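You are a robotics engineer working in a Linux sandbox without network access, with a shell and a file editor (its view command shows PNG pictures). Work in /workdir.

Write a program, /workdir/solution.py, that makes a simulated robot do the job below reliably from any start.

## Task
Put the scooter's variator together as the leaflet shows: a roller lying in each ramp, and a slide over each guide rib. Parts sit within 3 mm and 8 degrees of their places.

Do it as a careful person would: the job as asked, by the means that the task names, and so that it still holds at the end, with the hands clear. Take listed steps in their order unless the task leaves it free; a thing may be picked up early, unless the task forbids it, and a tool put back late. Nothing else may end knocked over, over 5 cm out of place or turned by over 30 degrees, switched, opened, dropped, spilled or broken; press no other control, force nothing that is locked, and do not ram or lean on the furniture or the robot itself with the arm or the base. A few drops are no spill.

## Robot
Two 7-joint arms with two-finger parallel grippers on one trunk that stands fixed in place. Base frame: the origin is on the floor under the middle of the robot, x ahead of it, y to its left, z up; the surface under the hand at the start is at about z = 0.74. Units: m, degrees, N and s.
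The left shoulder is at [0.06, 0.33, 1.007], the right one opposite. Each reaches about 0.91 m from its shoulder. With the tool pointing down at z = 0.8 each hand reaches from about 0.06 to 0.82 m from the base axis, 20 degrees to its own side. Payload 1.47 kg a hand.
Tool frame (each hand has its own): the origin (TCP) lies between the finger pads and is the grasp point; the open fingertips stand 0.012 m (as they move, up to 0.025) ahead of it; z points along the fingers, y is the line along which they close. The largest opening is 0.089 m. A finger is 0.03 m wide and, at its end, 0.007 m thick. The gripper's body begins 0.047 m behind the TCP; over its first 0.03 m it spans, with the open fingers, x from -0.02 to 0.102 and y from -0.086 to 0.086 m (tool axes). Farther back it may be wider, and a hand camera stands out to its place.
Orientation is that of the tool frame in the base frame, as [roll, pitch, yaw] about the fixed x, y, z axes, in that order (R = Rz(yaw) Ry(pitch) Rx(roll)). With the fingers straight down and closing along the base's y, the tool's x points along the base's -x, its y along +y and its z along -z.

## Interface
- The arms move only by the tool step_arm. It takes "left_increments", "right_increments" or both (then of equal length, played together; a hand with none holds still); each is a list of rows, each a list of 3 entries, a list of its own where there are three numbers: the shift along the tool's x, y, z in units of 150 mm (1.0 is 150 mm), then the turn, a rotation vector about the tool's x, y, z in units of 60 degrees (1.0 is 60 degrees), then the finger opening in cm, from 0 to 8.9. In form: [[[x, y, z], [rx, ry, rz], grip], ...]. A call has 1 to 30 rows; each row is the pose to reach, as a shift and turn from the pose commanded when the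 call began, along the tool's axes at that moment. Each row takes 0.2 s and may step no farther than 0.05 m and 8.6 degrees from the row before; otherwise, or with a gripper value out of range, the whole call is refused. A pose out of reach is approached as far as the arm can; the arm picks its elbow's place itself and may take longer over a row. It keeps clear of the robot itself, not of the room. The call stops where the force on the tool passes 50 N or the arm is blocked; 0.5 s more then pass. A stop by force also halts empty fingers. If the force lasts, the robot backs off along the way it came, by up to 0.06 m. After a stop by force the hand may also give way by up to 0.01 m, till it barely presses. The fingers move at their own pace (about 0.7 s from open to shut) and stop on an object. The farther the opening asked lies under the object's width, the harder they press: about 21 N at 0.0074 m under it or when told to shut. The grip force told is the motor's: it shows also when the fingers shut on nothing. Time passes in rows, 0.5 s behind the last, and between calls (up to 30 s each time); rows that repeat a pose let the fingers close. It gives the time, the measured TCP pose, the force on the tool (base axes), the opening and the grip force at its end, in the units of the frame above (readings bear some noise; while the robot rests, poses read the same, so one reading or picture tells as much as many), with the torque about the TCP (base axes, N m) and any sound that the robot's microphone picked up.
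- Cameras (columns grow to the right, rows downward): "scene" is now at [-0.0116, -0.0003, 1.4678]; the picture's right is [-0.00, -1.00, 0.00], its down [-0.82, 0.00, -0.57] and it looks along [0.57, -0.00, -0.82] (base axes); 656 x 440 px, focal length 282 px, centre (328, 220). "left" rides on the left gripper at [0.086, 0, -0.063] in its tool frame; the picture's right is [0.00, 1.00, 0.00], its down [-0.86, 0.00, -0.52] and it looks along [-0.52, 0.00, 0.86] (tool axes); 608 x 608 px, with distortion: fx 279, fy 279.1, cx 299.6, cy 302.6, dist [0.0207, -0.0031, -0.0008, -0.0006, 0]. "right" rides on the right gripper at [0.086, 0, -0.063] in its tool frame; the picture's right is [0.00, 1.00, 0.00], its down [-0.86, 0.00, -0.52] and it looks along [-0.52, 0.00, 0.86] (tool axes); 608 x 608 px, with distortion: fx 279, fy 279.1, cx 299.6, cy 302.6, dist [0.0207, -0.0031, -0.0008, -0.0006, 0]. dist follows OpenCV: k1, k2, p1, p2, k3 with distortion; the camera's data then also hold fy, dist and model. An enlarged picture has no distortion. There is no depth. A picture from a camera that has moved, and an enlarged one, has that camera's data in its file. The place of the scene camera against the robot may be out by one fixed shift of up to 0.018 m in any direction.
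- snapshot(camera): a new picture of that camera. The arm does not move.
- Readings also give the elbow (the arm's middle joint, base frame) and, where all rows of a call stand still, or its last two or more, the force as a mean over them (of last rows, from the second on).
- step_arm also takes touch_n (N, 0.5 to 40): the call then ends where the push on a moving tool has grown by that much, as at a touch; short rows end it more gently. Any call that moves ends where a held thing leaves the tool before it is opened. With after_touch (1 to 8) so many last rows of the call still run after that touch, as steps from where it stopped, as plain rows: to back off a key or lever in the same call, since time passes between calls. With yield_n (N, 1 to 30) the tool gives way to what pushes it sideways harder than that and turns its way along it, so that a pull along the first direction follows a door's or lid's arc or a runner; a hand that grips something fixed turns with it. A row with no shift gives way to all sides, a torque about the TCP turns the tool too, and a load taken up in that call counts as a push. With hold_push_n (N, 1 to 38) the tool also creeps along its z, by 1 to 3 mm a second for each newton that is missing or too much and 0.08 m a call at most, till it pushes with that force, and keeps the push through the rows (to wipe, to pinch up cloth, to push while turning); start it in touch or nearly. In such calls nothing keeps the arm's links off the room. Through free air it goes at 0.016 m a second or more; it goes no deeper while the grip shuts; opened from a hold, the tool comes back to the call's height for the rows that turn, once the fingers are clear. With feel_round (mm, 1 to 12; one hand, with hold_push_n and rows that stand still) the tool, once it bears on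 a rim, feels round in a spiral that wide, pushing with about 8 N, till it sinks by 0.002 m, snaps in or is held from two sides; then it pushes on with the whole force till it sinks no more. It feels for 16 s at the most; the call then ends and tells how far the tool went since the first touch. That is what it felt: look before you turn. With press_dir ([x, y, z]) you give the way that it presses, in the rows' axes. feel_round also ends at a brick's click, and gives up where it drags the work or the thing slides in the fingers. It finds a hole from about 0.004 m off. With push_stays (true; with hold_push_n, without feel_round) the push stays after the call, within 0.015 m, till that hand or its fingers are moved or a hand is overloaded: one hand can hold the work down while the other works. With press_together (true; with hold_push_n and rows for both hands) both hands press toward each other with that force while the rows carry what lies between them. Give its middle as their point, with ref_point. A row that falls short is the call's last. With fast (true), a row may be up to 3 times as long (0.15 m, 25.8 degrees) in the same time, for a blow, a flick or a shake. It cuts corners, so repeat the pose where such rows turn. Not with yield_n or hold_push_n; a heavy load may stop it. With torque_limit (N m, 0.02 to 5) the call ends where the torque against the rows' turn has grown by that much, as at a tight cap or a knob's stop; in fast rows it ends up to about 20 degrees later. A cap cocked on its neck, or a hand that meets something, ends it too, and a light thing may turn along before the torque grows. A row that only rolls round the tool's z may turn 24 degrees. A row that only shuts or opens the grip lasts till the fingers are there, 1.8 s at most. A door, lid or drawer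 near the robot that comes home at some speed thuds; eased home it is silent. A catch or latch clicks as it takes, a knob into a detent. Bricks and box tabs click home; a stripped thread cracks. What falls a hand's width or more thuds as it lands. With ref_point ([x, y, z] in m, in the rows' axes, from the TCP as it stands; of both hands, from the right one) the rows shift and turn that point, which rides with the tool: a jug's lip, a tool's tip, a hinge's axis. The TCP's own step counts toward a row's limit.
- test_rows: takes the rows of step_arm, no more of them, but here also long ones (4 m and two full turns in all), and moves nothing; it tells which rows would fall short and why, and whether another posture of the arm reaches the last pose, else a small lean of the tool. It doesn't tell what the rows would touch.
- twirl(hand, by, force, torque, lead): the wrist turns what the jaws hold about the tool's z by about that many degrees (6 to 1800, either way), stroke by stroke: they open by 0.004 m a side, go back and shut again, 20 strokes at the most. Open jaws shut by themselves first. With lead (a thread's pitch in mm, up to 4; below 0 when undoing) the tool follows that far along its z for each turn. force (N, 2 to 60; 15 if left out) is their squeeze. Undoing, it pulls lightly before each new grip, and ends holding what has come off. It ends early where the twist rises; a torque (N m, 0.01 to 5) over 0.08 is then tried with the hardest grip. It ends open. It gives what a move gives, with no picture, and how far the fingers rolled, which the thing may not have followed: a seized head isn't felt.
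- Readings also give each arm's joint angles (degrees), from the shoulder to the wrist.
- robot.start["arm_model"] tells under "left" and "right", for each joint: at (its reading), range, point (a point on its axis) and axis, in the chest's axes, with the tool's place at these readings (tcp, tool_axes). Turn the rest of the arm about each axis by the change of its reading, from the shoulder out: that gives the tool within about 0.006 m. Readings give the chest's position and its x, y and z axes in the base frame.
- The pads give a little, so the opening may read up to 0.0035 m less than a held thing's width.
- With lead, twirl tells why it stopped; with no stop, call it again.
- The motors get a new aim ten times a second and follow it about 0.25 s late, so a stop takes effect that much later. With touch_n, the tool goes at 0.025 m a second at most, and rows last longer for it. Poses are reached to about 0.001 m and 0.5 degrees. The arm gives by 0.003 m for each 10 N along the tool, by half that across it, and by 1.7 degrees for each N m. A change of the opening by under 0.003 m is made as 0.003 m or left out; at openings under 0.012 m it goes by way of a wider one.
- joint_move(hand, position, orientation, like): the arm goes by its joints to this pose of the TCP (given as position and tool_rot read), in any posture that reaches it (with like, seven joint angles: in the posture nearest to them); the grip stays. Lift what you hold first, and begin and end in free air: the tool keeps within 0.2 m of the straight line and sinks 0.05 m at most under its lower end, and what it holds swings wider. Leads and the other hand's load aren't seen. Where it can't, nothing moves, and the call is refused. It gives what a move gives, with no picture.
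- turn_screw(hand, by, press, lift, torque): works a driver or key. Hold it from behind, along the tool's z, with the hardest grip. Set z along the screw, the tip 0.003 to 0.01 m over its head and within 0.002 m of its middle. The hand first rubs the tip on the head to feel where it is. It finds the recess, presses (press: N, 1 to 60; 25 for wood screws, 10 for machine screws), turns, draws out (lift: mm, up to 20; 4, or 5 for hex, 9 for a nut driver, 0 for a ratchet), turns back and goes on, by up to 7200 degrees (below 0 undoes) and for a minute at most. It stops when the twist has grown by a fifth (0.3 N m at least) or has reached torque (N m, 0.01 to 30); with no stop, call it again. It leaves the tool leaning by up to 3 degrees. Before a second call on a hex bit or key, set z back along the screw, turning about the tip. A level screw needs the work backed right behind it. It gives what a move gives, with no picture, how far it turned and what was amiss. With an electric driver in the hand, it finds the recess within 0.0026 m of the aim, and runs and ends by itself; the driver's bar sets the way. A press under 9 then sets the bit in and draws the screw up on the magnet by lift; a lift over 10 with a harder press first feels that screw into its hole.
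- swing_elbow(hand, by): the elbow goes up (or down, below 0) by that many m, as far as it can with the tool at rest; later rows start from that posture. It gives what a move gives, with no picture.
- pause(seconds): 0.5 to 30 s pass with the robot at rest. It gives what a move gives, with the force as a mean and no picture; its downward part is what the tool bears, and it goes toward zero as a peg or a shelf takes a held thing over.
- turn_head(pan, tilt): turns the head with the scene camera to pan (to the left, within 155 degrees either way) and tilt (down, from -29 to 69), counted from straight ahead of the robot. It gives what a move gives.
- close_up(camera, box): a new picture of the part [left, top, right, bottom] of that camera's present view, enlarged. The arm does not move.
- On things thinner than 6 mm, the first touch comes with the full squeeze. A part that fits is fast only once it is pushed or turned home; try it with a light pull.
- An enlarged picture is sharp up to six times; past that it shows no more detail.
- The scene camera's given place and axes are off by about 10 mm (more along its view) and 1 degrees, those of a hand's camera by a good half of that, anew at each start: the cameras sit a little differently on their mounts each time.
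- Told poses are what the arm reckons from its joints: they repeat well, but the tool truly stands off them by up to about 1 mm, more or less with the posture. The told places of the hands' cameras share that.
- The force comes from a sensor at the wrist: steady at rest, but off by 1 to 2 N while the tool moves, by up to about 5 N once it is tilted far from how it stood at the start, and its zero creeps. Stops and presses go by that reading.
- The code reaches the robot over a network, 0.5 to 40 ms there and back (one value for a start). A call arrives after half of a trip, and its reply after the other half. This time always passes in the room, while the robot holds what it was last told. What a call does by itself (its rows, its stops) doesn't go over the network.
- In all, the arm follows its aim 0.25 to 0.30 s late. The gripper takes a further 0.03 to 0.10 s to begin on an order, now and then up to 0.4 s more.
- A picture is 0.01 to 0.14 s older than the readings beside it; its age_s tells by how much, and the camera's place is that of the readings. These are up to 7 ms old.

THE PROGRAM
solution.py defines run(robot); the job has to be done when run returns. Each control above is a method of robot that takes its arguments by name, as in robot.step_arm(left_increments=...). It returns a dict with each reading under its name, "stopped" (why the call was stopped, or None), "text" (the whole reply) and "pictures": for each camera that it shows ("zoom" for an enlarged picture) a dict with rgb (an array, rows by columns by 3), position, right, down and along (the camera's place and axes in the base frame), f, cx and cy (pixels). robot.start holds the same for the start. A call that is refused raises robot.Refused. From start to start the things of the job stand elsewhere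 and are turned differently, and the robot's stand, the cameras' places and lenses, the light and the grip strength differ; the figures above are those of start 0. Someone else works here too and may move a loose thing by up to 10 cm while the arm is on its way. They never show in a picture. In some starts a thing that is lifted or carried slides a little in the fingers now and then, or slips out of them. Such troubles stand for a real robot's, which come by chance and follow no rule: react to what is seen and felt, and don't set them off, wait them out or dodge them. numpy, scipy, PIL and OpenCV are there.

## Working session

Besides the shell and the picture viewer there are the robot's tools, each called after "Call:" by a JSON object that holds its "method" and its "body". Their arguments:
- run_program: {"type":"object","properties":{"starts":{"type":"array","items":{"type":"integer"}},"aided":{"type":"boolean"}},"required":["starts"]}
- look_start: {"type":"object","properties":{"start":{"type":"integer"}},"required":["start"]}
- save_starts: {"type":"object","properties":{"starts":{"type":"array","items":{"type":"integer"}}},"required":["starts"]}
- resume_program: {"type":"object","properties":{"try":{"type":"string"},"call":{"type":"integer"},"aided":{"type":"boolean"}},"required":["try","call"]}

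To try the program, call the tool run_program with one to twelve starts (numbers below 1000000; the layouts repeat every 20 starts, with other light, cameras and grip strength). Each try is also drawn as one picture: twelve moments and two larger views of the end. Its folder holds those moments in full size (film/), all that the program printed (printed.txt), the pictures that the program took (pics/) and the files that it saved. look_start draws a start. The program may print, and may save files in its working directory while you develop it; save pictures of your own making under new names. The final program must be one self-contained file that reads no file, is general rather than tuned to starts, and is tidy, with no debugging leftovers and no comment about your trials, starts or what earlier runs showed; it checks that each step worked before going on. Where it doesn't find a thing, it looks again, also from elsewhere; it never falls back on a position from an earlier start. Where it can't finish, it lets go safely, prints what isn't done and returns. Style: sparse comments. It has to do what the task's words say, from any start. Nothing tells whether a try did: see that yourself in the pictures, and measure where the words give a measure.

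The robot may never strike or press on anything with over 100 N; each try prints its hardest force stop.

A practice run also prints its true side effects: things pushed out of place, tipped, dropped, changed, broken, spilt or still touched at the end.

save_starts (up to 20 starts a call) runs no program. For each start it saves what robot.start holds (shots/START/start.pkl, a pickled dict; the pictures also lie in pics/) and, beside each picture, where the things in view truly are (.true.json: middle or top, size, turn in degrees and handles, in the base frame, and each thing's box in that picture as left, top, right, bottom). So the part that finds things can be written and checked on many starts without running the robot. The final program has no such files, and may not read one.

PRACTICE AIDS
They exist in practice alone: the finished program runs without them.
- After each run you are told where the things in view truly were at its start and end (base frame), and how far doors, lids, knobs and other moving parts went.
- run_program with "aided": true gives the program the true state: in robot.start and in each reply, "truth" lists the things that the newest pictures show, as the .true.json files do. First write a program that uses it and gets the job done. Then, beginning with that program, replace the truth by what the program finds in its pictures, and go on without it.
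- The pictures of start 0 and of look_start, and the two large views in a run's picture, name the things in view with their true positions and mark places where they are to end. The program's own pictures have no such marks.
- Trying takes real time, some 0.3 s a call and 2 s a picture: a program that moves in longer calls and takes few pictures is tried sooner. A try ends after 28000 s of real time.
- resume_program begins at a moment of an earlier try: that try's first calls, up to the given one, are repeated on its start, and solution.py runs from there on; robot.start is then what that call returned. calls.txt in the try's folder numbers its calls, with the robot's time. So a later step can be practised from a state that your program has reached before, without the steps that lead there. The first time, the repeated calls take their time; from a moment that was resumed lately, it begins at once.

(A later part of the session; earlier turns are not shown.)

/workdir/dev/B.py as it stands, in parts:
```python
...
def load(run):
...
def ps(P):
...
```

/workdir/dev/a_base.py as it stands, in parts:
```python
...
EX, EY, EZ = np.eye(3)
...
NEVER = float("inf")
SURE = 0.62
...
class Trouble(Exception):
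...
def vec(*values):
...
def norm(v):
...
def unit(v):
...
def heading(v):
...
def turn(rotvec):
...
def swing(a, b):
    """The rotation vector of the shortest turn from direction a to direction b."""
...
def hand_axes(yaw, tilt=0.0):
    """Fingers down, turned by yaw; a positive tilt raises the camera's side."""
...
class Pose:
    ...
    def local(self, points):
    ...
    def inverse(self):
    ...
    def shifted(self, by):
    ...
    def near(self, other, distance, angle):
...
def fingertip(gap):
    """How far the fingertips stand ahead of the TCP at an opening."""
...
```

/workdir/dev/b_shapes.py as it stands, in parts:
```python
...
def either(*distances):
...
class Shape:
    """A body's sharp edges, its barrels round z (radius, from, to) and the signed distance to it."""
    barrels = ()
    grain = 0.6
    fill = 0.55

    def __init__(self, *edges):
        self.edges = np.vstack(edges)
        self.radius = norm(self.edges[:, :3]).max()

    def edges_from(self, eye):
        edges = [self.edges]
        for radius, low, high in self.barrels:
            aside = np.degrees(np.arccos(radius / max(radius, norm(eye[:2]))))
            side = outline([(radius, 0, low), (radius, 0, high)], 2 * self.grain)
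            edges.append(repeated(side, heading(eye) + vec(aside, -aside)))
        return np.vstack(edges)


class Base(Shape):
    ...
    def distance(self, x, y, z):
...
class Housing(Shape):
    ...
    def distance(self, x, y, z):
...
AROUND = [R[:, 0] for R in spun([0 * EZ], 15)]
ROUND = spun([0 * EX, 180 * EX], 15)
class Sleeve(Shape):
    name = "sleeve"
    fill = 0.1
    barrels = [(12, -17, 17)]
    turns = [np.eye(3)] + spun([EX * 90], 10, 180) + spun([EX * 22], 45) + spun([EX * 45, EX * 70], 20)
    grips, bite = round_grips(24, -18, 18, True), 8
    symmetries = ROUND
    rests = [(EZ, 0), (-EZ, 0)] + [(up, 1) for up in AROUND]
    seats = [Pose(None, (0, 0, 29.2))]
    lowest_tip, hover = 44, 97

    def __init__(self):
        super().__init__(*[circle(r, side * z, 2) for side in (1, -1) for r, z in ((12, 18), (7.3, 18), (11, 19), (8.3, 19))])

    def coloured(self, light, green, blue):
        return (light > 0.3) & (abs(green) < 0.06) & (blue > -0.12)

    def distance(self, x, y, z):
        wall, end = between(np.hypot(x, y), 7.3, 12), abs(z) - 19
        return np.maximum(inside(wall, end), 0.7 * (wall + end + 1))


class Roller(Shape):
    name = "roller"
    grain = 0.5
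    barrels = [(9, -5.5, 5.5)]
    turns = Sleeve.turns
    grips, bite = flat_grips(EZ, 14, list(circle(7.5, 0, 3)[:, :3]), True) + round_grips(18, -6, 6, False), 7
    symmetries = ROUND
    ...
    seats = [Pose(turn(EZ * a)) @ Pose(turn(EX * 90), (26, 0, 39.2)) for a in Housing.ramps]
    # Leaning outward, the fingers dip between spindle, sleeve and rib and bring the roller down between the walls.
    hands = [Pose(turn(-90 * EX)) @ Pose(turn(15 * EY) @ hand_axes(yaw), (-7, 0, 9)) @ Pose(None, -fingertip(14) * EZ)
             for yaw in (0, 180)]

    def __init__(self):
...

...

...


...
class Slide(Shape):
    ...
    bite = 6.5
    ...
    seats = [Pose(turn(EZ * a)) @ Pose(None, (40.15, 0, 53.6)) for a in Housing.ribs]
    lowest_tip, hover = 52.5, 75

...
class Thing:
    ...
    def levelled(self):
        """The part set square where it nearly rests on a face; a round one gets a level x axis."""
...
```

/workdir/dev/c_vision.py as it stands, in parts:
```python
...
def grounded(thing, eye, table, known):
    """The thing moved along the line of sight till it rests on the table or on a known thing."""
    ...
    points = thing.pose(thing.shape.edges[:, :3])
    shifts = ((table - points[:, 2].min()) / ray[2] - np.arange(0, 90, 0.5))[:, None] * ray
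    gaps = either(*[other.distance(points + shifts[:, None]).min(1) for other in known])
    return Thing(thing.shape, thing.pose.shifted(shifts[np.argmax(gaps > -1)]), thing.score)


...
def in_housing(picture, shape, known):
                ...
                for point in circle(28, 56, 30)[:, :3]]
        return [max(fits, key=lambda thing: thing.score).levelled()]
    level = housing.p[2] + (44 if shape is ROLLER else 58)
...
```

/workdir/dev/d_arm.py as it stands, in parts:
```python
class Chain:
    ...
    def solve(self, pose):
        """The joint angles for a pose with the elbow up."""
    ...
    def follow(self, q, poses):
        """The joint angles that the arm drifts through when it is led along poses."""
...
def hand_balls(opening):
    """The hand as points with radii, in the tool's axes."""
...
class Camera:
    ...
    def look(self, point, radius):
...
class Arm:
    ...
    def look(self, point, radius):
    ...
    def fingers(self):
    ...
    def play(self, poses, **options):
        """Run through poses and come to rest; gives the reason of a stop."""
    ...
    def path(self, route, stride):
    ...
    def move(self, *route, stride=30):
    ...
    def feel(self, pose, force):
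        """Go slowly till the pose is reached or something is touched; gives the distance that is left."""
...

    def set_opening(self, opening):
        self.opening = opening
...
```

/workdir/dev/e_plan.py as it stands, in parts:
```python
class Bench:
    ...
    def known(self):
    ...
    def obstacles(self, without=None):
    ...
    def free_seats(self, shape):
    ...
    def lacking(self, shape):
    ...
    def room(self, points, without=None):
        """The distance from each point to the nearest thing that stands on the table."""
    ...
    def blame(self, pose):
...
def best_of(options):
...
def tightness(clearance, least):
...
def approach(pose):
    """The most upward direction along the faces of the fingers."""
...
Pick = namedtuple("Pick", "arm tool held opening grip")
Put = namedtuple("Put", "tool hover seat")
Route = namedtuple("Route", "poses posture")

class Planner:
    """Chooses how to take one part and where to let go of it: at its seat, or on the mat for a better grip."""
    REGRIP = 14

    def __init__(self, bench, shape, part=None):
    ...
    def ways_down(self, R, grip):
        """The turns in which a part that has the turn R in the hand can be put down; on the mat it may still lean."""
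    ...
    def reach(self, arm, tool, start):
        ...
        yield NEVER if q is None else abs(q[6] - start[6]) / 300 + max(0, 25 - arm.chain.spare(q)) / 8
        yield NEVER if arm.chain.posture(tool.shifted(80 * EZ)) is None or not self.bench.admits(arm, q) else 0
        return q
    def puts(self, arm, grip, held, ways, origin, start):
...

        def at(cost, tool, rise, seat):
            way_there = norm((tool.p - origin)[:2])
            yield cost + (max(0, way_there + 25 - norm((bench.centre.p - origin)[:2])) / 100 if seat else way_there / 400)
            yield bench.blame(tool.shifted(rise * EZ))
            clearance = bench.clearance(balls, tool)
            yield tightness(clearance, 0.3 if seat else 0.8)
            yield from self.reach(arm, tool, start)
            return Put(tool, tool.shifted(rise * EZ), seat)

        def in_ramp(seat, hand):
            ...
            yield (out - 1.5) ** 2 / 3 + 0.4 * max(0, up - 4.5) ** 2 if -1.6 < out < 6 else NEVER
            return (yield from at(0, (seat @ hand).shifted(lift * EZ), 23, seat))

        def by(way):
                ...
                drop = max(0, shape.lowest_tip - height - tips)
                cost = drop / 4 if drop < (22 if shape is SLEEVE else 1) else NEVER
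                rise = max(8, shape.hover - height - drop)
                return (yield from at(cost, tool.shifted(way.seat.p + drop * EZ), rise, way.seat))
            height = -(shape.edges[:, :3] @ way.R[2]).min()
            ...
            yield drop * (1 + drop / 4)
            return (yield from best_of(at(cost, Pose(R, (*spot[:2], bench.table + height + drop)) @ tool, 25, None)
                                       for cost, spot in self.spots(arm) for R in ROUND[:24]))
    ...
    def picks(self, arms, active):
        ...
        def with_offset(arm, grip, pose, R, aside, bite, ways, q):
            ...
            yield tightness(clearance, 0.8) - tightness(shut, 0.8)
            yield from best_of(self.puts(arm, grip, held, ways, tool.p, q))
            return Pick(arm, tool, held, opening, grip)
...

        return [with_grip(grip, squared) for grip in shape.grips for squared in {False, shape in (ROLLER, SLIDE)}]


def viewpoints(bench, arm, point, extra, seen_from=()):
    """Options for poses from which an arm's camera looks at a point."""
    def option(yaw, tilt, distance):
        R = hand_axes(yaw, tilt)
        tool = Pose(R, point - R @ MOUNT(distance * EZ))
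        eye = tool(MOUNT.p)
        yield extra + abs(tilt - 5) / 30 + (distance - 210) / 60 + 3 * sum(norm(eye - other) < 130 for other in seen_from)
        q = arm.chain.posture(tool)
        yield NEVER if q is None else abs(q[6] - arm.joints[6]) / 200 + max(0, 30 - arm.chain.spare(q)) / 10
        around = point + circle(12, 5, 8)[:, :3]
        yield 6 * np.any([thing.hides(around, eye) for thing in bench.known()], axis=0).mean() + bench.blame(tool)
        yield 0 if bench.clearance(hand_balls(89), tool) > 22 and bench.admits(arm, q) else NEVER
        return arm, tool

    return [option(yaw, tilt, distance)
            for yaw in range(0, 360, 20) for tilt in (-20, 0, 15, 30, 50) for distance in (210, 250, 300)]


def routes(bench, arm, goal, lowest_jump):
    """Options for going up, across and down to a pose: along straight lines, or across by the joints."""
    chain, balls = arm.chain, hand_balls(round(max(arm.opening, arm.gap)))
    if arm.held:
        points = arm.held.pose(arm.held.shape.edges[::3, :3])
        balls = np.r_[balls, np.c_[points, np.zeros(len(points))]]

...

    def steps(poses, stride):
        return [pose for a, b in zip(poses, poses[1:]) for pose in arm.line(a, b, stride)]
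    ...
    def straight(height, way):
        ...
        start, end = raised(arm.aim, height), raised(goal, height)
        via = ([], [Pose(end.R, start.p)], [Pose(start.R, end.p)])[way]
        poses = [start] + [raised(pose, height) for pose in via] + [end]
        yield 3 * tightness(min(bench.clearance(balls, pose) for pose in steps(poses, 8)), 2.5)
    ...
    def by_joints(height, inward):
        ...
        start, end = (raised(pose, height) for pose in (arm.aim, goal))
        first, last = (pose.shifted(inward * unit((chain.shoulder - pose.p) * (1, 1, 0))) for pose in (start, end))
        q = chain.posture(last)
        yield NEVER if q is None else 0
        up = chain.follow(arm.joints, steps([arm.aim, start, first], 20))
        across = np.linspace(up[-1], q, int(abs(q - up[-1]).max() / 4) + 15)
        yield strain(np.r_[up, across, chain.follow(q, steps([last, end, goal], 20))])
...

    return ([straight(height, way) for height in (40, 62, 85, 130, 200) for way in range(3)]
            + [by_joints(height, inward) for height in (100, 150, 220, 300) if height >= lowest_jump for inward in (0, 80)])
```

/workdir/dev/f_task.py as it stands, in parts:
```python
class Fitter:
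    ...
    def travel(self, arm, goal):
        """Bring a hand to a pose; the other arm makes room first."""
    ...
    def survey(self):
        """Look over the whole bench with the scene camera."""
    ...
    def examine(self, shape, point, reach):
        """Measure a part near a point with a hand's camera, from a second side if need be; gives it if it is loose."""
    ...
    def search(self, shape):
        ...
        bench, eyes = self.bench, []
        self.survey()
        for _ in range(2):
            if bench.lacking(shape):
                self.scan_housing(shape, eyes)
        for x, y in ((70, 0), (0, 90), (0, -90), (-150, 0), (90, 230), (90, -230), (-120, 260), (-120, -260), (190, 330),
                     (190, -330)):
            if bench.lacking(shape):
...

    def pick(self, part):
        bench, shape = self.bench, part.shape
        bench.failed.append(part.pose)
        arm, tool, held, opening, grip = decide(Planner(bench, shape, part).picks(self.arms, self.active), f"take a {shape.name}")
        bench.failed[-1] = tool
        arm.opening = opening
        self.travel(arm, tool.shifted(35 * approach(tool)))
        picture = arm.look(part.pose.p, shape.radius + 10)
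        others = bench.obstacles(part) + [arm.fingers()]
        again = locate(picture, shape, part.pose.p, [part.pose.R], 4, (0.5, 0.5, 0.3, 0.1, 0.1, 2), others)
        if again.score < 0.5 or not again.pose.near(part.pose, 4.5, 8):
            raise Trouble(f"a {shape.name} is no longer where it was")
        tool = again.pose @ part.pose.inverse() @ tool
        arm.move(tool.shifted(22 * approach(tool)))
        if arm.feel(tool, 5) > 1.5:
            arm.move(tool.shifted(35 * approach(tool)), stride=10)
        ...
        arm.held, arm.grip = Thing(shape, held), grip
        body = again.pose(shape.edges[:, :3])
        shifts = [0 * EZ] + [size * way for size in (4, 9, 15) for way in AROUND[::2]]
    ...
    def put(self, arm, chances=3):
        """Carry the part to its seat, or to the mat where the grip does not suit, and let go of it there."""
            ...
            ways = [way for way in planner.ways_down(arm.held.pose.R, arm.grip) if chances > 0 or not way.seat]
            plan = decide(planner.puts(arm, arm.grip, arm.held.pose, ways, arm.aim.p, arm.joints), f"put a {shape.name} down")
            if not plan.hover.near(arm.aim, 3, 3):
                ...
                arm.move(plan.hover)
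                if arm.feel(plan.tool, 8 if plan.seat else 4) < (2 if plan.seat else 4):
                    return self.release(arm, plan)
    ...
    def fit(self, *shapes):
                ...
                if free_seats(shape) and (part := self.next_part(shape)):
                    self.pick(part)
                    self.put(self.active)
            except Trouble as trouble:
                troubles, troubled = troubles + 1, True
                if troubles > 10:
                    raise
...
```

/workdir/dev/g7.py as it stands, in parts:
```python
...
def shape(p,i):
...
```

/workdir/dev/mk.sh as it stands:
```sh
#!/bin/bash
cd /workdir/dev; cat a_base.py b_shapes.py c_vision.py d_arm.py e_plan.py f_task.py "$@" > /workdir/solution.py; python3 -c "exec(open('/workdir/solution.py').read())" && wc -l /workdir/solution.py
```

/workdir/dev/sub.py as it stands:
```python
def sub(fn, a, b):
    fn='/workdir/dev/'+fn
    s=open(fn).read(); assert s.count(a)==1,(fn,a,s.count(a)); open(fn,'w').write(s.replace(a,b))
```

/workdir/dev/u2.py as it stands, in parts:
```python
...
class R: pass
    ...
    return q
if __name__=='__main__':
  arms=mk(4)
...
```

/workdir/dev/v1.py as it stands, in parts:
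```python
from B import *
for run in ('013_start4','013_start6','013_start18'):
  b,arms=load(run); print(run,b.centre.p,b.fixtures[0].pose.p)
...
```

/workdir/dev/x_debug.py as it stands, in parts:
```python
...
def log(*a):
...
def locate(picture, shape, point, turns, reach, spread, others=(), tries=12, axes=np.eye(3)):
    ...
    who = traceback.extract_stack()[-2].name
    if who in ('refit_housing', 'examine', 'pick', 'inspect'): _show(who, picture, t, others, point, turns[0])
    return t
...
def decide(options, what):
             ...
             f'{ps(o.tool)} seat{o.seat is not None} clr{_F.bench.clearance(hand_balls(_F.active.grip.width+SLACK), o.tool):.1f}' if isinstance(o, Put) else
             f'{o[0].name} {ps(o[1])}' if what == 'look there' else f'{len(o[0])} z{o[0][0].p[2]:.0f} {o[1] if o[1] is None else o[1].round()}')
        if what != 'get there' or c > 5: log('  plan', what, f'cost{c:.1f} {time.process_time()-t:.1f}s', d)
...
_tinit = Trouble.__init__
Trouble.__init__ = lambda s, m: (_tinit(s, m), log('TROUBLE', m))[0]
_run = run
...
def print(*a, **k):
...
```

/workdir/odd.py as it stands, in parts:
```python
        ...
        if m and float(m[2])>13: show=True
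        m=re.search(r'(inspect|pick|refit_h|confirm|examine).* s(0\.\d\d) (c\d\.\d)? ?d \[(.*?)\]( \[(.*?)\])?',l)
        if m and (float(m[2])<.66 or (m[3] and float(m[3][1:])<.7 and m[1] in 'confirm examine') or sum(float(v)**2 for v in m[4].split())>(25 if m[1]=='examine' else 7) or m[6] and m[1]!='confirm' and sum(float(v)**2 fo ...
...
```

```bash
cd /workdir/dev; cp a_base.py b_shapes.py c_vision.py d_arm.py e_plan.py f_task.py old/; grep -h "note Slide.*SEATED" ../runs/01[23]*/log.txt | awk '{print $5,$7}' | tr '\n' ' '; python3 - <<'EOF'
from sub import sub
sub('b_shapes.py','''    # Leaning outward, the fingers dip between spindle, sleeve and rib and bring the roller down between the walls.
    hands = [Pose(turn(-90 * EX)) @ Pose(turn(15 * EY) @ hand_axes(yaw), (-7, 0, 9)) @ Pose(None, -fingertip(14) * EZ)
             for yaw in (0, 180)]''','''    # The fingers just fit between spindle, sleeve and rib; leaning outward, they bring the roller deeper between the walls.
    hands = [Pose(turn(-90 * EX)) @ Pose(turn(lean * EY) @ hand_axes(yaw), (out, 0, up)) @ Pose(None, -fingertip(14) * EZ)
             for lean, out, up in ((15, -7, 9), (7, -5.5, 9), (0, -4.3, 9.7)) for yaw in (0, 180)]''')
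sub('b_shapes.py','''    fill = 0.55

''','''    fill = 0.55
    leeway, bias = 1, 0

''')
sub('b_shapes.py','lowest_tip, hover = 44, 97','lowest_tip, hover, leeway = 44, 97, 32')
sub('b_shapes.py','lowest_tip, hover = 52.5, 75','lowest_tip, hover, bias = 52.5, 75, -0.8')
sub('c_vision.py','''    shifts = ((table - points[:, 2].min()) / ray[2] - np.arange(0, 90, 0.5))[:, None] * ray
    gaps = either(*[other.distance(points + shifts[:, None]).min(1) for other in known])
    return Thing(thing.shape, thing.pose.shifted(shifts[np.argmax(gaps > -1)]), thing.score)''','''    back = np.arange(0, 90, 0.5)
    shifts = ((table - points[:, 2].min()) / ray[2] - back)[:, None] * ray
    gaps = either(*[other.distance(points + shifts[:, None]).min(1) for other in known])
    return Thing(thing.shape, thing.pose.shifted(shifts[np.argmin(back - 6 * np.minimum(gaps, -1))]), thing.score)''')
sub('c_vision.py','''        return [max(fits, key=lambda thing: thing.score).levelled()]''','''        fits = [thing.levelled() for thing in fits if known[0].distance(thing.pose(shape.edges[:, :3])).min() > -3
                and thing.distance(housing(np.linspace(45 * EZ, 70 * EZ))).min() > 3]
        return sorted(fits, key=lambda thing: thing.score)[-1:]''')
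sub('e_plan.py','Put = namedtuple("Put", "tool hover seat")','Put = namedtuple("Put", "tool hover seat leeway")')
sub('e_plan.py','tool.shifted(80 * EZ)) is None','tool.shifted(60 * EZ)) is None')
sub('e_plan.py','''        def at(cost, tool, rise, seat):
            way_there = norm((tool.p - origin)[:2])
            yield cost + (max(0, way_there + 25 - norm((bench.centre.p - origin)[:2])) / 100 if seat else way_there / 400)
            yield bench.blame(tool.shifted(rise * EZ))
            clearance = bench.clearance(balls, tool)
            yield tightness(clearance, 0.3 if seat else 0.8)
            yield from self.reach(arm, tool, start)
            return Put(tool, tool.shifted(rise * EZ), seat)''','''        def at(cost, tool, rise, seat, leeway):
            hover, way_there = tool.shifted(rise * EZ), norm((tool.p - origin.p)[:2])
            yield cost + (max(0, way_there + 25 - norm((bench.centre.p - origin.p)[:2])) / 100 if seat else way_there / 400)
            yield bench.blame(hover) + 0.3 * (arm.held is not None and not hover.near(origin, 5, 8))
            yield tightness(bench.clearance(balls, tool), 0.3 if seat else 0.8)
            yield from self.reach(arm, tool, start)
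            return Put(tool, hover, seat, leeway)''')
sub('e_plan.py','shifted(lift * EZ), 23, seat))','shifted(lift * EZ), 23, seat, 2))')
sub('e_plan.py','''                cost = drop / 4 if drop < (22 if shape is SLEEVE else 1) else NEVER
                rise = max(8, shape.hover - height - drop)
                return (yield from at(cost, tool.shifted(way.seat.p + drop * EZ), rise, way.seat))''','''                cost = drop / 4 if drop < min(22, shape.leeway) else NEVER
                tool, rise = tool.shifted(way.seat(shape.bias * EX) + drop * EZ), max(8, shape.hover - height - drop)
                return (yield from at(cost, tool, rise, way.seat, max(2, shape.leeway - drop)))''')
sub('e_plan.py','@ tool, 25, None)','@ tool, 25, None, 4)')
sub('e_plan.py','held, ways, tool.p, q))','held, ways, tool, q))')
sub('e_plan.py','''    def steps(poses, stride):''','''    def drawn_in(pose, by):
        out = (pose.p - chain.shoulder) * (1, 1, 0)
        return pose.shifted(-unit(out) * np.clip(norm(out) - 340, 0, by))

    def steps(poses, stride):''')
sub('e_plan.py','''        via = ([], [Pose(end.R, start.p)], [Pose(start.R, end.p)])[way]
''','''        inner = [drawn_in(pose, 170) for pose in (start, end)]
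        upright = [Pose(turn(swing(pose.R[:, 2], -EZ)) @ pose.R, pose.p) for pose in inner]
        via = ([], [Pose(end.R, start.p)], [Pose(start.R, end.p)], inner, upright)[way]
''')
sub('e_plan.py','''        first, last = (pose.shifted(inward * unit((chain.shoulder - pose.p) * (1, 1, 0))) for pose in (start, end))''','''        first, last = drawn_in(start, inward), drawn_in(end, inward)''')
sub('e_plan.py','''for way in range(3)]
            + [by_joints(height, inward) for height in (100, 150, 220, 300) if height >= lowest_jump for inward in (0, 80)])''','''for way in range(5)]
            + [by_joints(height, inward) for height in (100, 150, 220, 300) if height >= lowest_jump
               for inward in (0, 80, 200)])''')
sub('f_task.py','ways, arm.aim.p, arm.joints)','ways, arm.aim, arm.joints)')
sub('f_task.py','< (2 if plan.seat else 4):','< plan.leeway:')
sub('f_task.py','''        self.survey()
        for _ in range(2):''','''        self.survey()
        for guess in [thing for thing in bench.loose if thing.shape is shape and thing.score <= SURE]:
            if bench.lacking(shape) and guess in bench.loose:
                bench.loose.remove(guess)
                self.examine(shape, guess.pose.p, 0.6 * shape.radius)
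        for _ in range(2):''')
sub('x_debug.py','''Trouble.__init__ = lambda s, m: (_tinit(s, m), log('TROUBLE', m))[0]''','''Trouble.__init__ = lambda s, m: (_tinit(s, m), log('TROUBLE', m, *((_F.active.joints, ps(_F.active.pose), _F.robot.last.get('text', '')[:200] if 'short' in m else '') if _F.active and ('stopped' in m or 'get there' in m) else ())))[0]''')
EOF
cat > v5.py <<'EOF'
from B import *
import time
def cost(options):
    s=best_of(options); c=0
    try:
        while c<NEVER: c+=next(s)
    except StopIteration as e: return c,e.value
    return c,None
if __name__=='__main__':
  for run in ('013_start4','013_start6','013_start18'):
    b,arms=load(run); print(run)
    b.loose=[t for t in b.loose if t.shape is not SLEEVE]
    for t in b.loose:
        if t.shape is PLATE and '6' in run[-1]:
            t.pose=grounded(t,vec(-11,0,1468),b.table,b.known()).pose; print(t.pose.p)
    b.seated[SLEEVE,0]=SLEEVE.seats[0]
    for k,seat in b.free_seats(ROLLER).items():
        if abs(heading(seat.p-b.centre.p))>10: b.seated[ROLLER,k]=ROLLER.seats[k]
    for t in b.loose:
        if t.shape is ROLLER:
            t0=time.time(); c,o=cost(Planner(b,ROLLER,t).picks(arms,None)); print(t.pose.p,round(c,1),round(time.time()-t0,1),o and (o.arm.name,ps(o.tool),o.held.p,o.grip.width,o.opening))
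            if o:
                pl=Planner(b,ROLLER,t); c,p=cost(pl.puts(o.arm,o.grip,o.held,pl.ways_down(o.held.R,o.grip),o.tool,o.arm.chain.solve(o.tool))); print('    ',round(c,1),ps(p.tool),b.housing.pose.local(p.tool(o.held.p)))
EOF
python3 v5.py
```

```text
r40.45 z53.80 r39.85 z53.80 r39.86 z53.87 r40.37 z53.73 r40.15 z53.77 r40.16 z53.63 r39.78 z53.93 r40.14 z53.67 r40.33 z53.81 r40.15 z53.75 r40.29 z53.72 r40.05 z53.72 r39.81 z53.91 r39.71 z53.94 r40.12 z53.70 r40.23 z53.68 r40.21 z53.71 r40.26 z53.61 r40.17 z53.67 r40.31 z53.79 r40.02 z53.78 r39.72 z53.76 r40.19 z53.80 r40.32 z53.77 r40.18 z53.68 r40.37 z53.81 r40.00 z53.79 r40.29 z53.81 r40.29 z53.71 r40.16 z53.63 r39.85 z53.94 r40.11 z53.67 r39.83 z53.89 r40.43 z53.76 r40.10 z53.72 r40.09 z53.67 013_start4
[524.1 108.2 747.9] 6.0 3.6 ('left', '[527.1 113.4 774.6] yaw60 tilt-0 roll0', array([ 6. ,  0. , 26.7]), 14, np.float64(26.0))
     3.0 [660.1  65.5 811.9] yaw-180 tilt-7 roll0 [ 22.7 -13.1  45.7]
[731.1 163.  747.9] 5.7 1.2 ('left', '[726.3 166.6 774.6] yaw-218 tilt-0 roll-0', array([ 6. ,  0. , 26.7]), 14, np.float64(22.0))
     2.4 [660.1  65.5 811.9] yaw-180 tilt-7 roll0 [ 22.7 -13.1  45.7]
[675.1   9.5 755. ] 28.9 8.5 ('right', '[685.7   3.8 775.6] yaw-28 tilt0 roll0', array([12. , -0. , 20.6]), 18, np.float64(30.0))
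     14.6 [462.2  44.4 768.5] yaw-15 tilt0 roll0 [-170.    77.5    9. ]
[751.1 272.3 747.9] 5.7 1.0 ('left', '[755.6 276.2 774.6] yaw40 tilt-0 roll-0', array([ 6. ,  0. , 26.7]), 14, np.float64(26.0))
     2.8 [660.1  65.5 811.9] yaw-180 tilt-7 roll0 [ 22.7 -13.1  45.7]
[757.  345.7 747.9] 5.7 0.6 ('left', '[751.1 344.7 774.6] yaw-171 tilt0 roll0', array([ 6. ,  0. , 26.7]), 14, np.float64(26.0))
     2.4 [660.1  65.5 811.9] yaw-180 tilt-7 roll0 [ 22.7 -13.1  45.7]
[511.8  -7.7 747.9] 6.0 2.8 ('left', '[517.8  -7.5 774.6] yaw1 tilt-0 roll-0', array([ 6. ,  0. , 26.7]), 14, np.float64(26.0))
     3.2 [660.1  65.5 811.9] yaw-180 tilt-7 roll0 [ 22.7 -13.1  45.7]
013_start6
[697.6 -14.1 751.7]
[506.1 -25.9 748.6] 6.0 3.7 ('left', '[507.4 -20.1 775.3] yaw77 tilt-0 roll0', array([ 6. ,  0. , 26.7]), 14, np.float64(26.0))
     2.9 [660.8  64.3 812.6] yaw-180 tilt-7 roll0 [ 22.7 -13.1  45.7]
[499.  253.  756.7] 5.9 1.8 ('left', '[498.1 259.  783.4] yaw-261 tilt-0 roll0', array([ 6. ,  0. , 26.7]), 14, np.float64(26.0))
     2.9 [660.8  64.3 812.6] yaw-180 tilt-7 roll0 [ 22.7 -13.1  45.7]
[606.    6.  755.7] inf 10.8 None
[699.  302.1 748.6] 5.8 0.9 ('left', '[694.4 305.9 775.3] yaw-220 tilt-0 roll-0', array([ 6. ,  0. , 26.7]), 14, np.float64(26.0))
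     2.6 [660.8  64.3 812.6] yaw-180 tilt-7 roll0 [ 22.7 -13.1  45.7]
[762.9 292.4 748.6] 20.2 1.7 ('left', '[762.9 292.4 768. ] yaw-19 tilt0 roll0', array([ 0. ,  0. , 19.4]), 18, np.float64(26.0))
     14.7 [703.3 406.3 768. ] yaw-30 tilt0 roll0 [228.3 263.1   9. ]
[487.4  35.3 748.6] 6.0 2.5 ('left', '[493.3  36.4 775.3] yaw11 tilt-0 roll-0', array([ 6. ,  0. , 26.7]), 14, np.float64(26.0))
     3.2 [660.8  64.3 812.6] yaw-180 tilt-7 roll0 [ 22.7 -13.1  45.7]
013_start18
[418.7 136.3 748.4] 6.0 1.9 ('right', '[417.2 130.5 775.2] yaw-104 tilt0 roll0', array([ 6. ,  0. , 26.7]), 14, np.float64(26.0))
     2.8 [660.3 -34.8 812.4] yaw-180 tilt-7 roll0 [ 22.7 -13.1  45.7]
[581.3 308.  746.4] 24.9 4.4 ('left', '[592.3 302.5 769.2] yaw-206 tilt-15 roll0', array([-6. , -0. , 25.2]), 18, np.float64(26.0))
     20.0 [683.9 307.2 767.5] yaw-180 tilt60 roll-0 [228.2 263.1  10.2]
[501.8 163.9 756.8] 6.0 1.7 ('right', '[496.1 162.  783.5] yaw-162 tilt0 roll-0', array([ 6. ,  0. , 26.7]), 14, np.float64(26.0))
     2.6 [660.3 -34.8 812.4] yaw-180 tilt-7 roll0 [ 22.7 -13.1  45.7]
[825.3 193.4 748.4] 20.9 1.3 ('left', '[820.2 196.5 770.8] yaw-211 tilt30 roll-0', array([-6. ,  0. , 22.4]), 18, np.float64(30.0))
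     15.8 [696.7 307.2 770.8] yaw-180 tilt30 roll0 [228.2 263.1   9. ]
[536.2 -89.5 748.4] 6.0 2.4 ('right', '[542.1 -90.5 775.2] yaw-9 tilt0 roll0', array([ 6. ,  0. , 26.7]), 14, np.float64(26.0))
     3.2 [660.3 -34.8 812.4] yaw-180 tilt-7 roll0 [ 22.7 -13.1  45.7]
[704.5  96.5 748.4] 7.1 1.3 ('right', '[696.6  98.7 774.5] yaw-15 tilt-30 roll-0', array([ 6. ,  0. , 26.7]), 14, np.float64(26.0))
     2.9 [660.3 -34.8 812.4] yaw-180 tilt-7 roll0 [ 22.7 -13.1  45.8]
```

```bash
cd /workdir; python3 mont.py 2 600 runs/013_start6/f181_refi.jpg runs/013_start6/f182_exam.jpg
```

```text
(no output)
```

View /tmp/m.png

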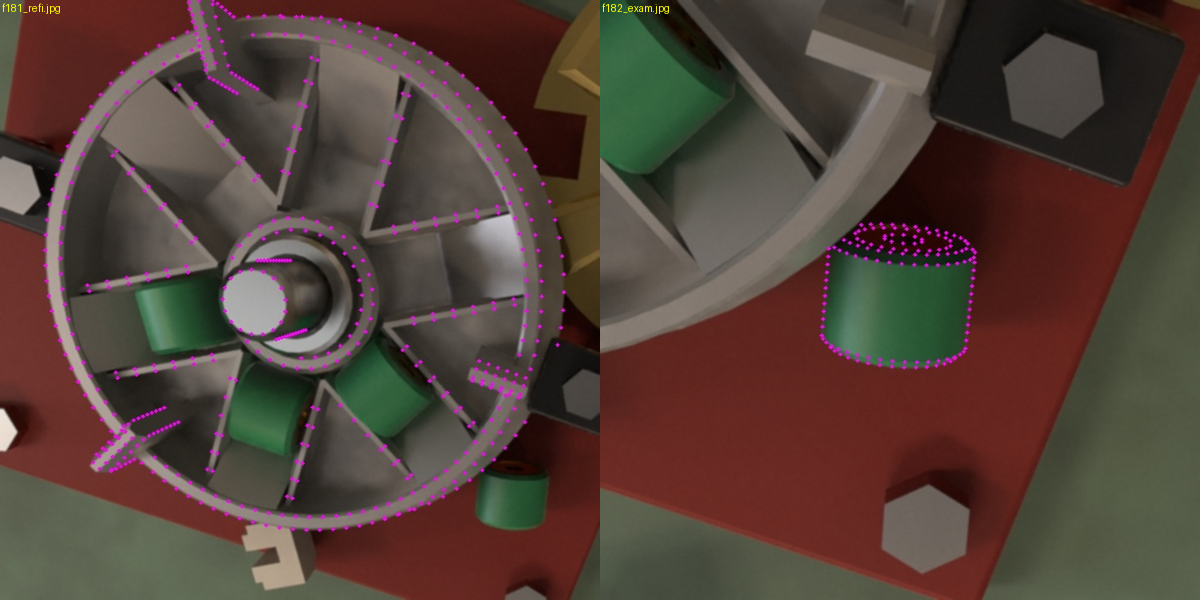

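```bash
cd /workdir/dev; python3 - <<'EOF'
from sub import sub
sub('e_plan.py','''Route = namedtuple''','''Drag = namedtuple("Drag", "arm tool stroke shift")
Route = namedtuple''')
sub('e_plan.py','''    REGRIP = 14
''','''    REGRIP, DRAG = 14, 30
''')
sub('e_plan.py','''for squared in {False, shape in (ROLLER, SLIDE)}]
''','''for squared in {False, shape in (ROLLER, SLIDE)}]

    def drags(self, arms):
        """Options for drawing a hemmed-in part into the open under the shut fingertips; a lying cylinder rolls."""
        part, bench = self.part, self.bench
        body, axis = part.pose(self.shape.edges[:, :3]), part.pose.R[:, 2]
        top = vec(*part.pose.p[:2], body[:, 2].max())
        across = unit(np.cross(axis, EZ)) * (self.shape.symmetries is ROUND and abs(axis[2]) < 0.4)

        def with_hand(shift, arm, R, aside):
            tool = Pose(R, top + aside * R[:, 0] + fingertip(0) * EZ)
            rolled = across * (across @ shift)
            x, y, _ = abs(tool.local(top - rolled))
            yield abs(aside) / 9 + bench.blame(tool) if x < 11 and y < 6 else NEVER
            yield tightness(min(bench.clearance(hand_balls(0), tool.shifted(by), part)
                                for by in np.linspace(0, shift + rolled, 6)), 0.8)
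            yield from self.reach(arm, tool, arm.joints)
            return Drag(arm, tool, shift + rolled, shift)

        def by(shift):
            yield self.DRAG + 150 / np.clip(bench.room((top + shift)[None], part)[0], 5, 35)
            yield 5 * max(0, 1 - min(bench.room(body + 2 * EZ + by, part).min() for by in np.linspace(shift / 4, shift, 6)))
            return (yield from best_of(with_hand(shift, arm, hand_axes(yaw), aside)
                                       for arm in arms for yaw in range(0, 360, 15) for aside in (-9, -4, 0, 4, 9)))

        return [by(size * way) for size in (5, 12, 20, 30) for way in AROUND]
''')
sub('f_task.py','''    def pick(self, part):
        bench, shape = self.bench, part.shape
        bench.failed.append(part.pose)
        arm, tool, held, opening, grip = decide(Planner(bench, shape, part).picks(self.arms, self.active), f"take a {shape.name}")
        bench.failed[-1] = tool
        arm.opening = opening
        self.travel(arm, tool.shifted(35 * approach(tool)))
        picture = arm.look(part.pose.p, shape.radius + 10)
        others = bench.obstacles(part) + [arm.fingers()]
        again = locate(picture, shape, part.pose.p, [part.pose.R], 4, (0.5, 0.5, 0.3, 0.1, 0.1, 2), others)
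        if again.score < 0.5 or not again.pose.near(part.pose, 4.5, 8):
            raise Trouble(f"a {shape.name} is no longer where it was")
        tool = again.pose @ part.pose.inverse() @ tool
        arm.move(tool.shifted(22 * approach(tool)))
        if arm.feel''','''    def handle(self, part):
        """Bring a part a step nearer to its seat. A hand's pose counts as failed till it has served."""
        planner = Planner(self.bench, part.shape, part)
        self.bench.failed.append(part.pose)
        plan = decide(planner.picks(self.arms, self.active) + planner.drags(self.arms), f"take a {part.shape.name}")
        self.bench.failed[-1] = plan.tool
        if isinstance(plan, Drag):
            self.drag(part, *plan)
        else:
            self.pick(part, *plan)
            self.put(plan.arm)

    def close_in(self, part, arm, tool, opening):
        """Come close over a part and measure it once more; gives the pose of the hand that suits it now."""
        arm.opening = opening
        self.travel(arm, tool.shifted(35 * approach(tool)))
        picture = arm.look(part.pose.p, part.shape.radius + 10)
        others = self.bench.obstacles(part) + [arm.fingers()]
        again = locate(picture, part.shape, part.pose.p, [part.pose.R], 4, (0.5, 0.5, 0.3, 0.1, 0.1, 2), others)
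        if again.score < 0.45 or not again.pose.near(part.pose, 4.5, 8):
            raise Trouble(f"a {part.shape.name} is no longer where it was")
        tool, part.pose = again.pose @ part.pose.inverse() @ tool, again.pose
        arm.move(tool.shifted(22 * approach(tool)))
        return tool

    def drag(self, part, arm, tool, stroke, shift):
        tool = self.close_in(part, arm, tool, 30)
        arm.set_opening(0)
        if 0.5 < arm.feel(tool.shifted(-3 * EZ), 3) < 5:
            arm.play(arm.path([arm.aim.shifted(stroke)], 2.5), hold_push_n=4)
            arm.aim = arm.pose
        arm.move(arm.aim.shifted(25 * EZ), stride=5)
        self.bench.loose.remove(part)
        self.examine(part.shape, part.pose.p + shift, 12)

    def pick(self, part, arm, tool, held, opening, grip):
        bench, shape = self.bench, part.shape
        tool = self.close_in(part, arm, tool, opening)
        if arm.feel''')
sub('f_task.py','body = again.pose(shape.edges[:, :3])','body = part.pose(shape.edges[:, :3])')
sub('f_task.py','''                    self.pick(part)
                    self.put(self.active)''','''                    self.handle(part)''')
sub('x_debug.py',"('refit_housing', 'examine', 'pick', 'inspect')","('refit_housing', 'examine', 'close_in', 'inspect')")
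sub('x_debug.py',"""             f'{o[0].name} {ps(o[1])}' if what""","""             f'DRAG {o.arm.name} {ps(o.tool)} {o.stroke} {o.shift}' if isinstance(o, Drag) else
             f'{o[0].name} {ps(o[1])}' if what""")
EOF
sed -i 's/inspect|pick|refit_h/inspect|close_i|refit_h/' ../odd.py
cat > v6.py <<'EOF'
from v5 import *
b,arms=load('013_start6')
b.loose=[t for t in b.loose if t.shape is not SLEEVE]
for t in b.loose:
    if t.shape is PLATE: t.pose=grounded(t,vec(-11,0,1468),b.table,b.known()).pose
b.seated[SLEEVE,0]=SLEEVE.seats[0]
t=[t for t in b.loose if abs(t.pose.p[0]-606)<2][0]
for i in range(3):
    t0=time.time(); pl=Planner(b,ROLLER,t); c,o=cost(pl.picks(arms,None)+pl.drags(arms)); print(c,time.time()-t0,o.arm.name,ps(o.tool),o[2:4])
    if not isinstance(o,Drag): break
    t.pose=t.pose.shifted(o.shift)
b,arms=load('013_start15'); a=arms[1]
G=Pose(hand_axes(-240,15),(621.5,-296.7,869.1))
a.joints=a.chain.solve(G); a.aim=a.pose=G; a.opening=a.gap=89
print(cost(routes(b,a,a.parking,0)),cost(routes(b,a,a.parking,NEVER)))
EOF
python3 v6.py
```

```text
40.000560956583044 14.424578428268433 left [601.5  -1.8 789. ] yaw60 tilt0 roll0 (array([-21.1,   4.5,   0. ]), array([-20.,   0.,   0.]))
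4.087629852913237 0.6788737773895264 right [588.1  -2.7 782.4] yaw-77 tilt0 roll0 (<L.Pose object at 0x7faa2fb18350>, np.float64(22.0))
(np.float64(7.480540913578826), Route(poses=[<L.Pose object at 0x7faa31dc3dd0>, <L.Pose object at 0x7faa31d5c830>, <L.Pose object at 0x7faa31d5c110>, <L.Pose object at 0x7faa31d5fe30>], posture=array([ -45. ,  -30.1,    0. ,  129.3,    0. ,   80.8, -135. ]))) (inf, None)
```

```bash
cd /workdir/dev; python3 - <<'EOF'
from sub import sub
sub('f_task.py','''            arm.play(arm.path([arm.aim.shifted(stroke)], 2.5), hold_push_n=4)
            arm.aim = arm.pose
''','''            arm.rub(arm.aim.shifted(stroke), 4)
''')
sub('d_arm.py','''    def set_opening(self''','''    def rub(self, pose, force):
        self.play(self.path([pose], 2.5), hold_push_n=force)
        self.aim, self.sightings = self.pose, 0

    def set_opening(self''')
sub('f_task.py','if troubles > 10:','if troubles > 14:')
EOF
cat >> v6.py <<'EOF'
for o in routes(b,a,a.parking,NEVER)[-10:]:
    cs=[]
    for c in o:
        cs.append(round(float(c),1))
        if c==NEVER: break
    print(cs)
EOF
sed -i 's/for i in range(3):/for i in range(0):/' v6.py; python3 v6.py | tail -10 | tr '\n' ' '; ./mk.sh x_debug.py
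```

```text
[2.2, inf] [3.2, inf] [4.2, inf] [5.2, inf] [6.2, inf] [3.3, inf] [4.3, inf] [5.3, inf] [6.3, inf] [7.3, inf] 1778 /workdir/solution.py
```

```bash
cd /workdir/dev; python3 - <<'EOF'
from sub import sub
sub('e_plan.py','''        up = chain.follow(arm.joints, steps([arm.aim, start, first], 20))
''','''        yield 10 * any(bench.clearance(balls, pose) < 2 for pose in steps([start, first], 15) + steps([last, end], 15))
        up = chain.follow(arm.joints, steps([arm.aim, start, first], 20))
''')
EOF
./mk.sh x_debug.py
```

```text
1779 /workdir/solution.py
```

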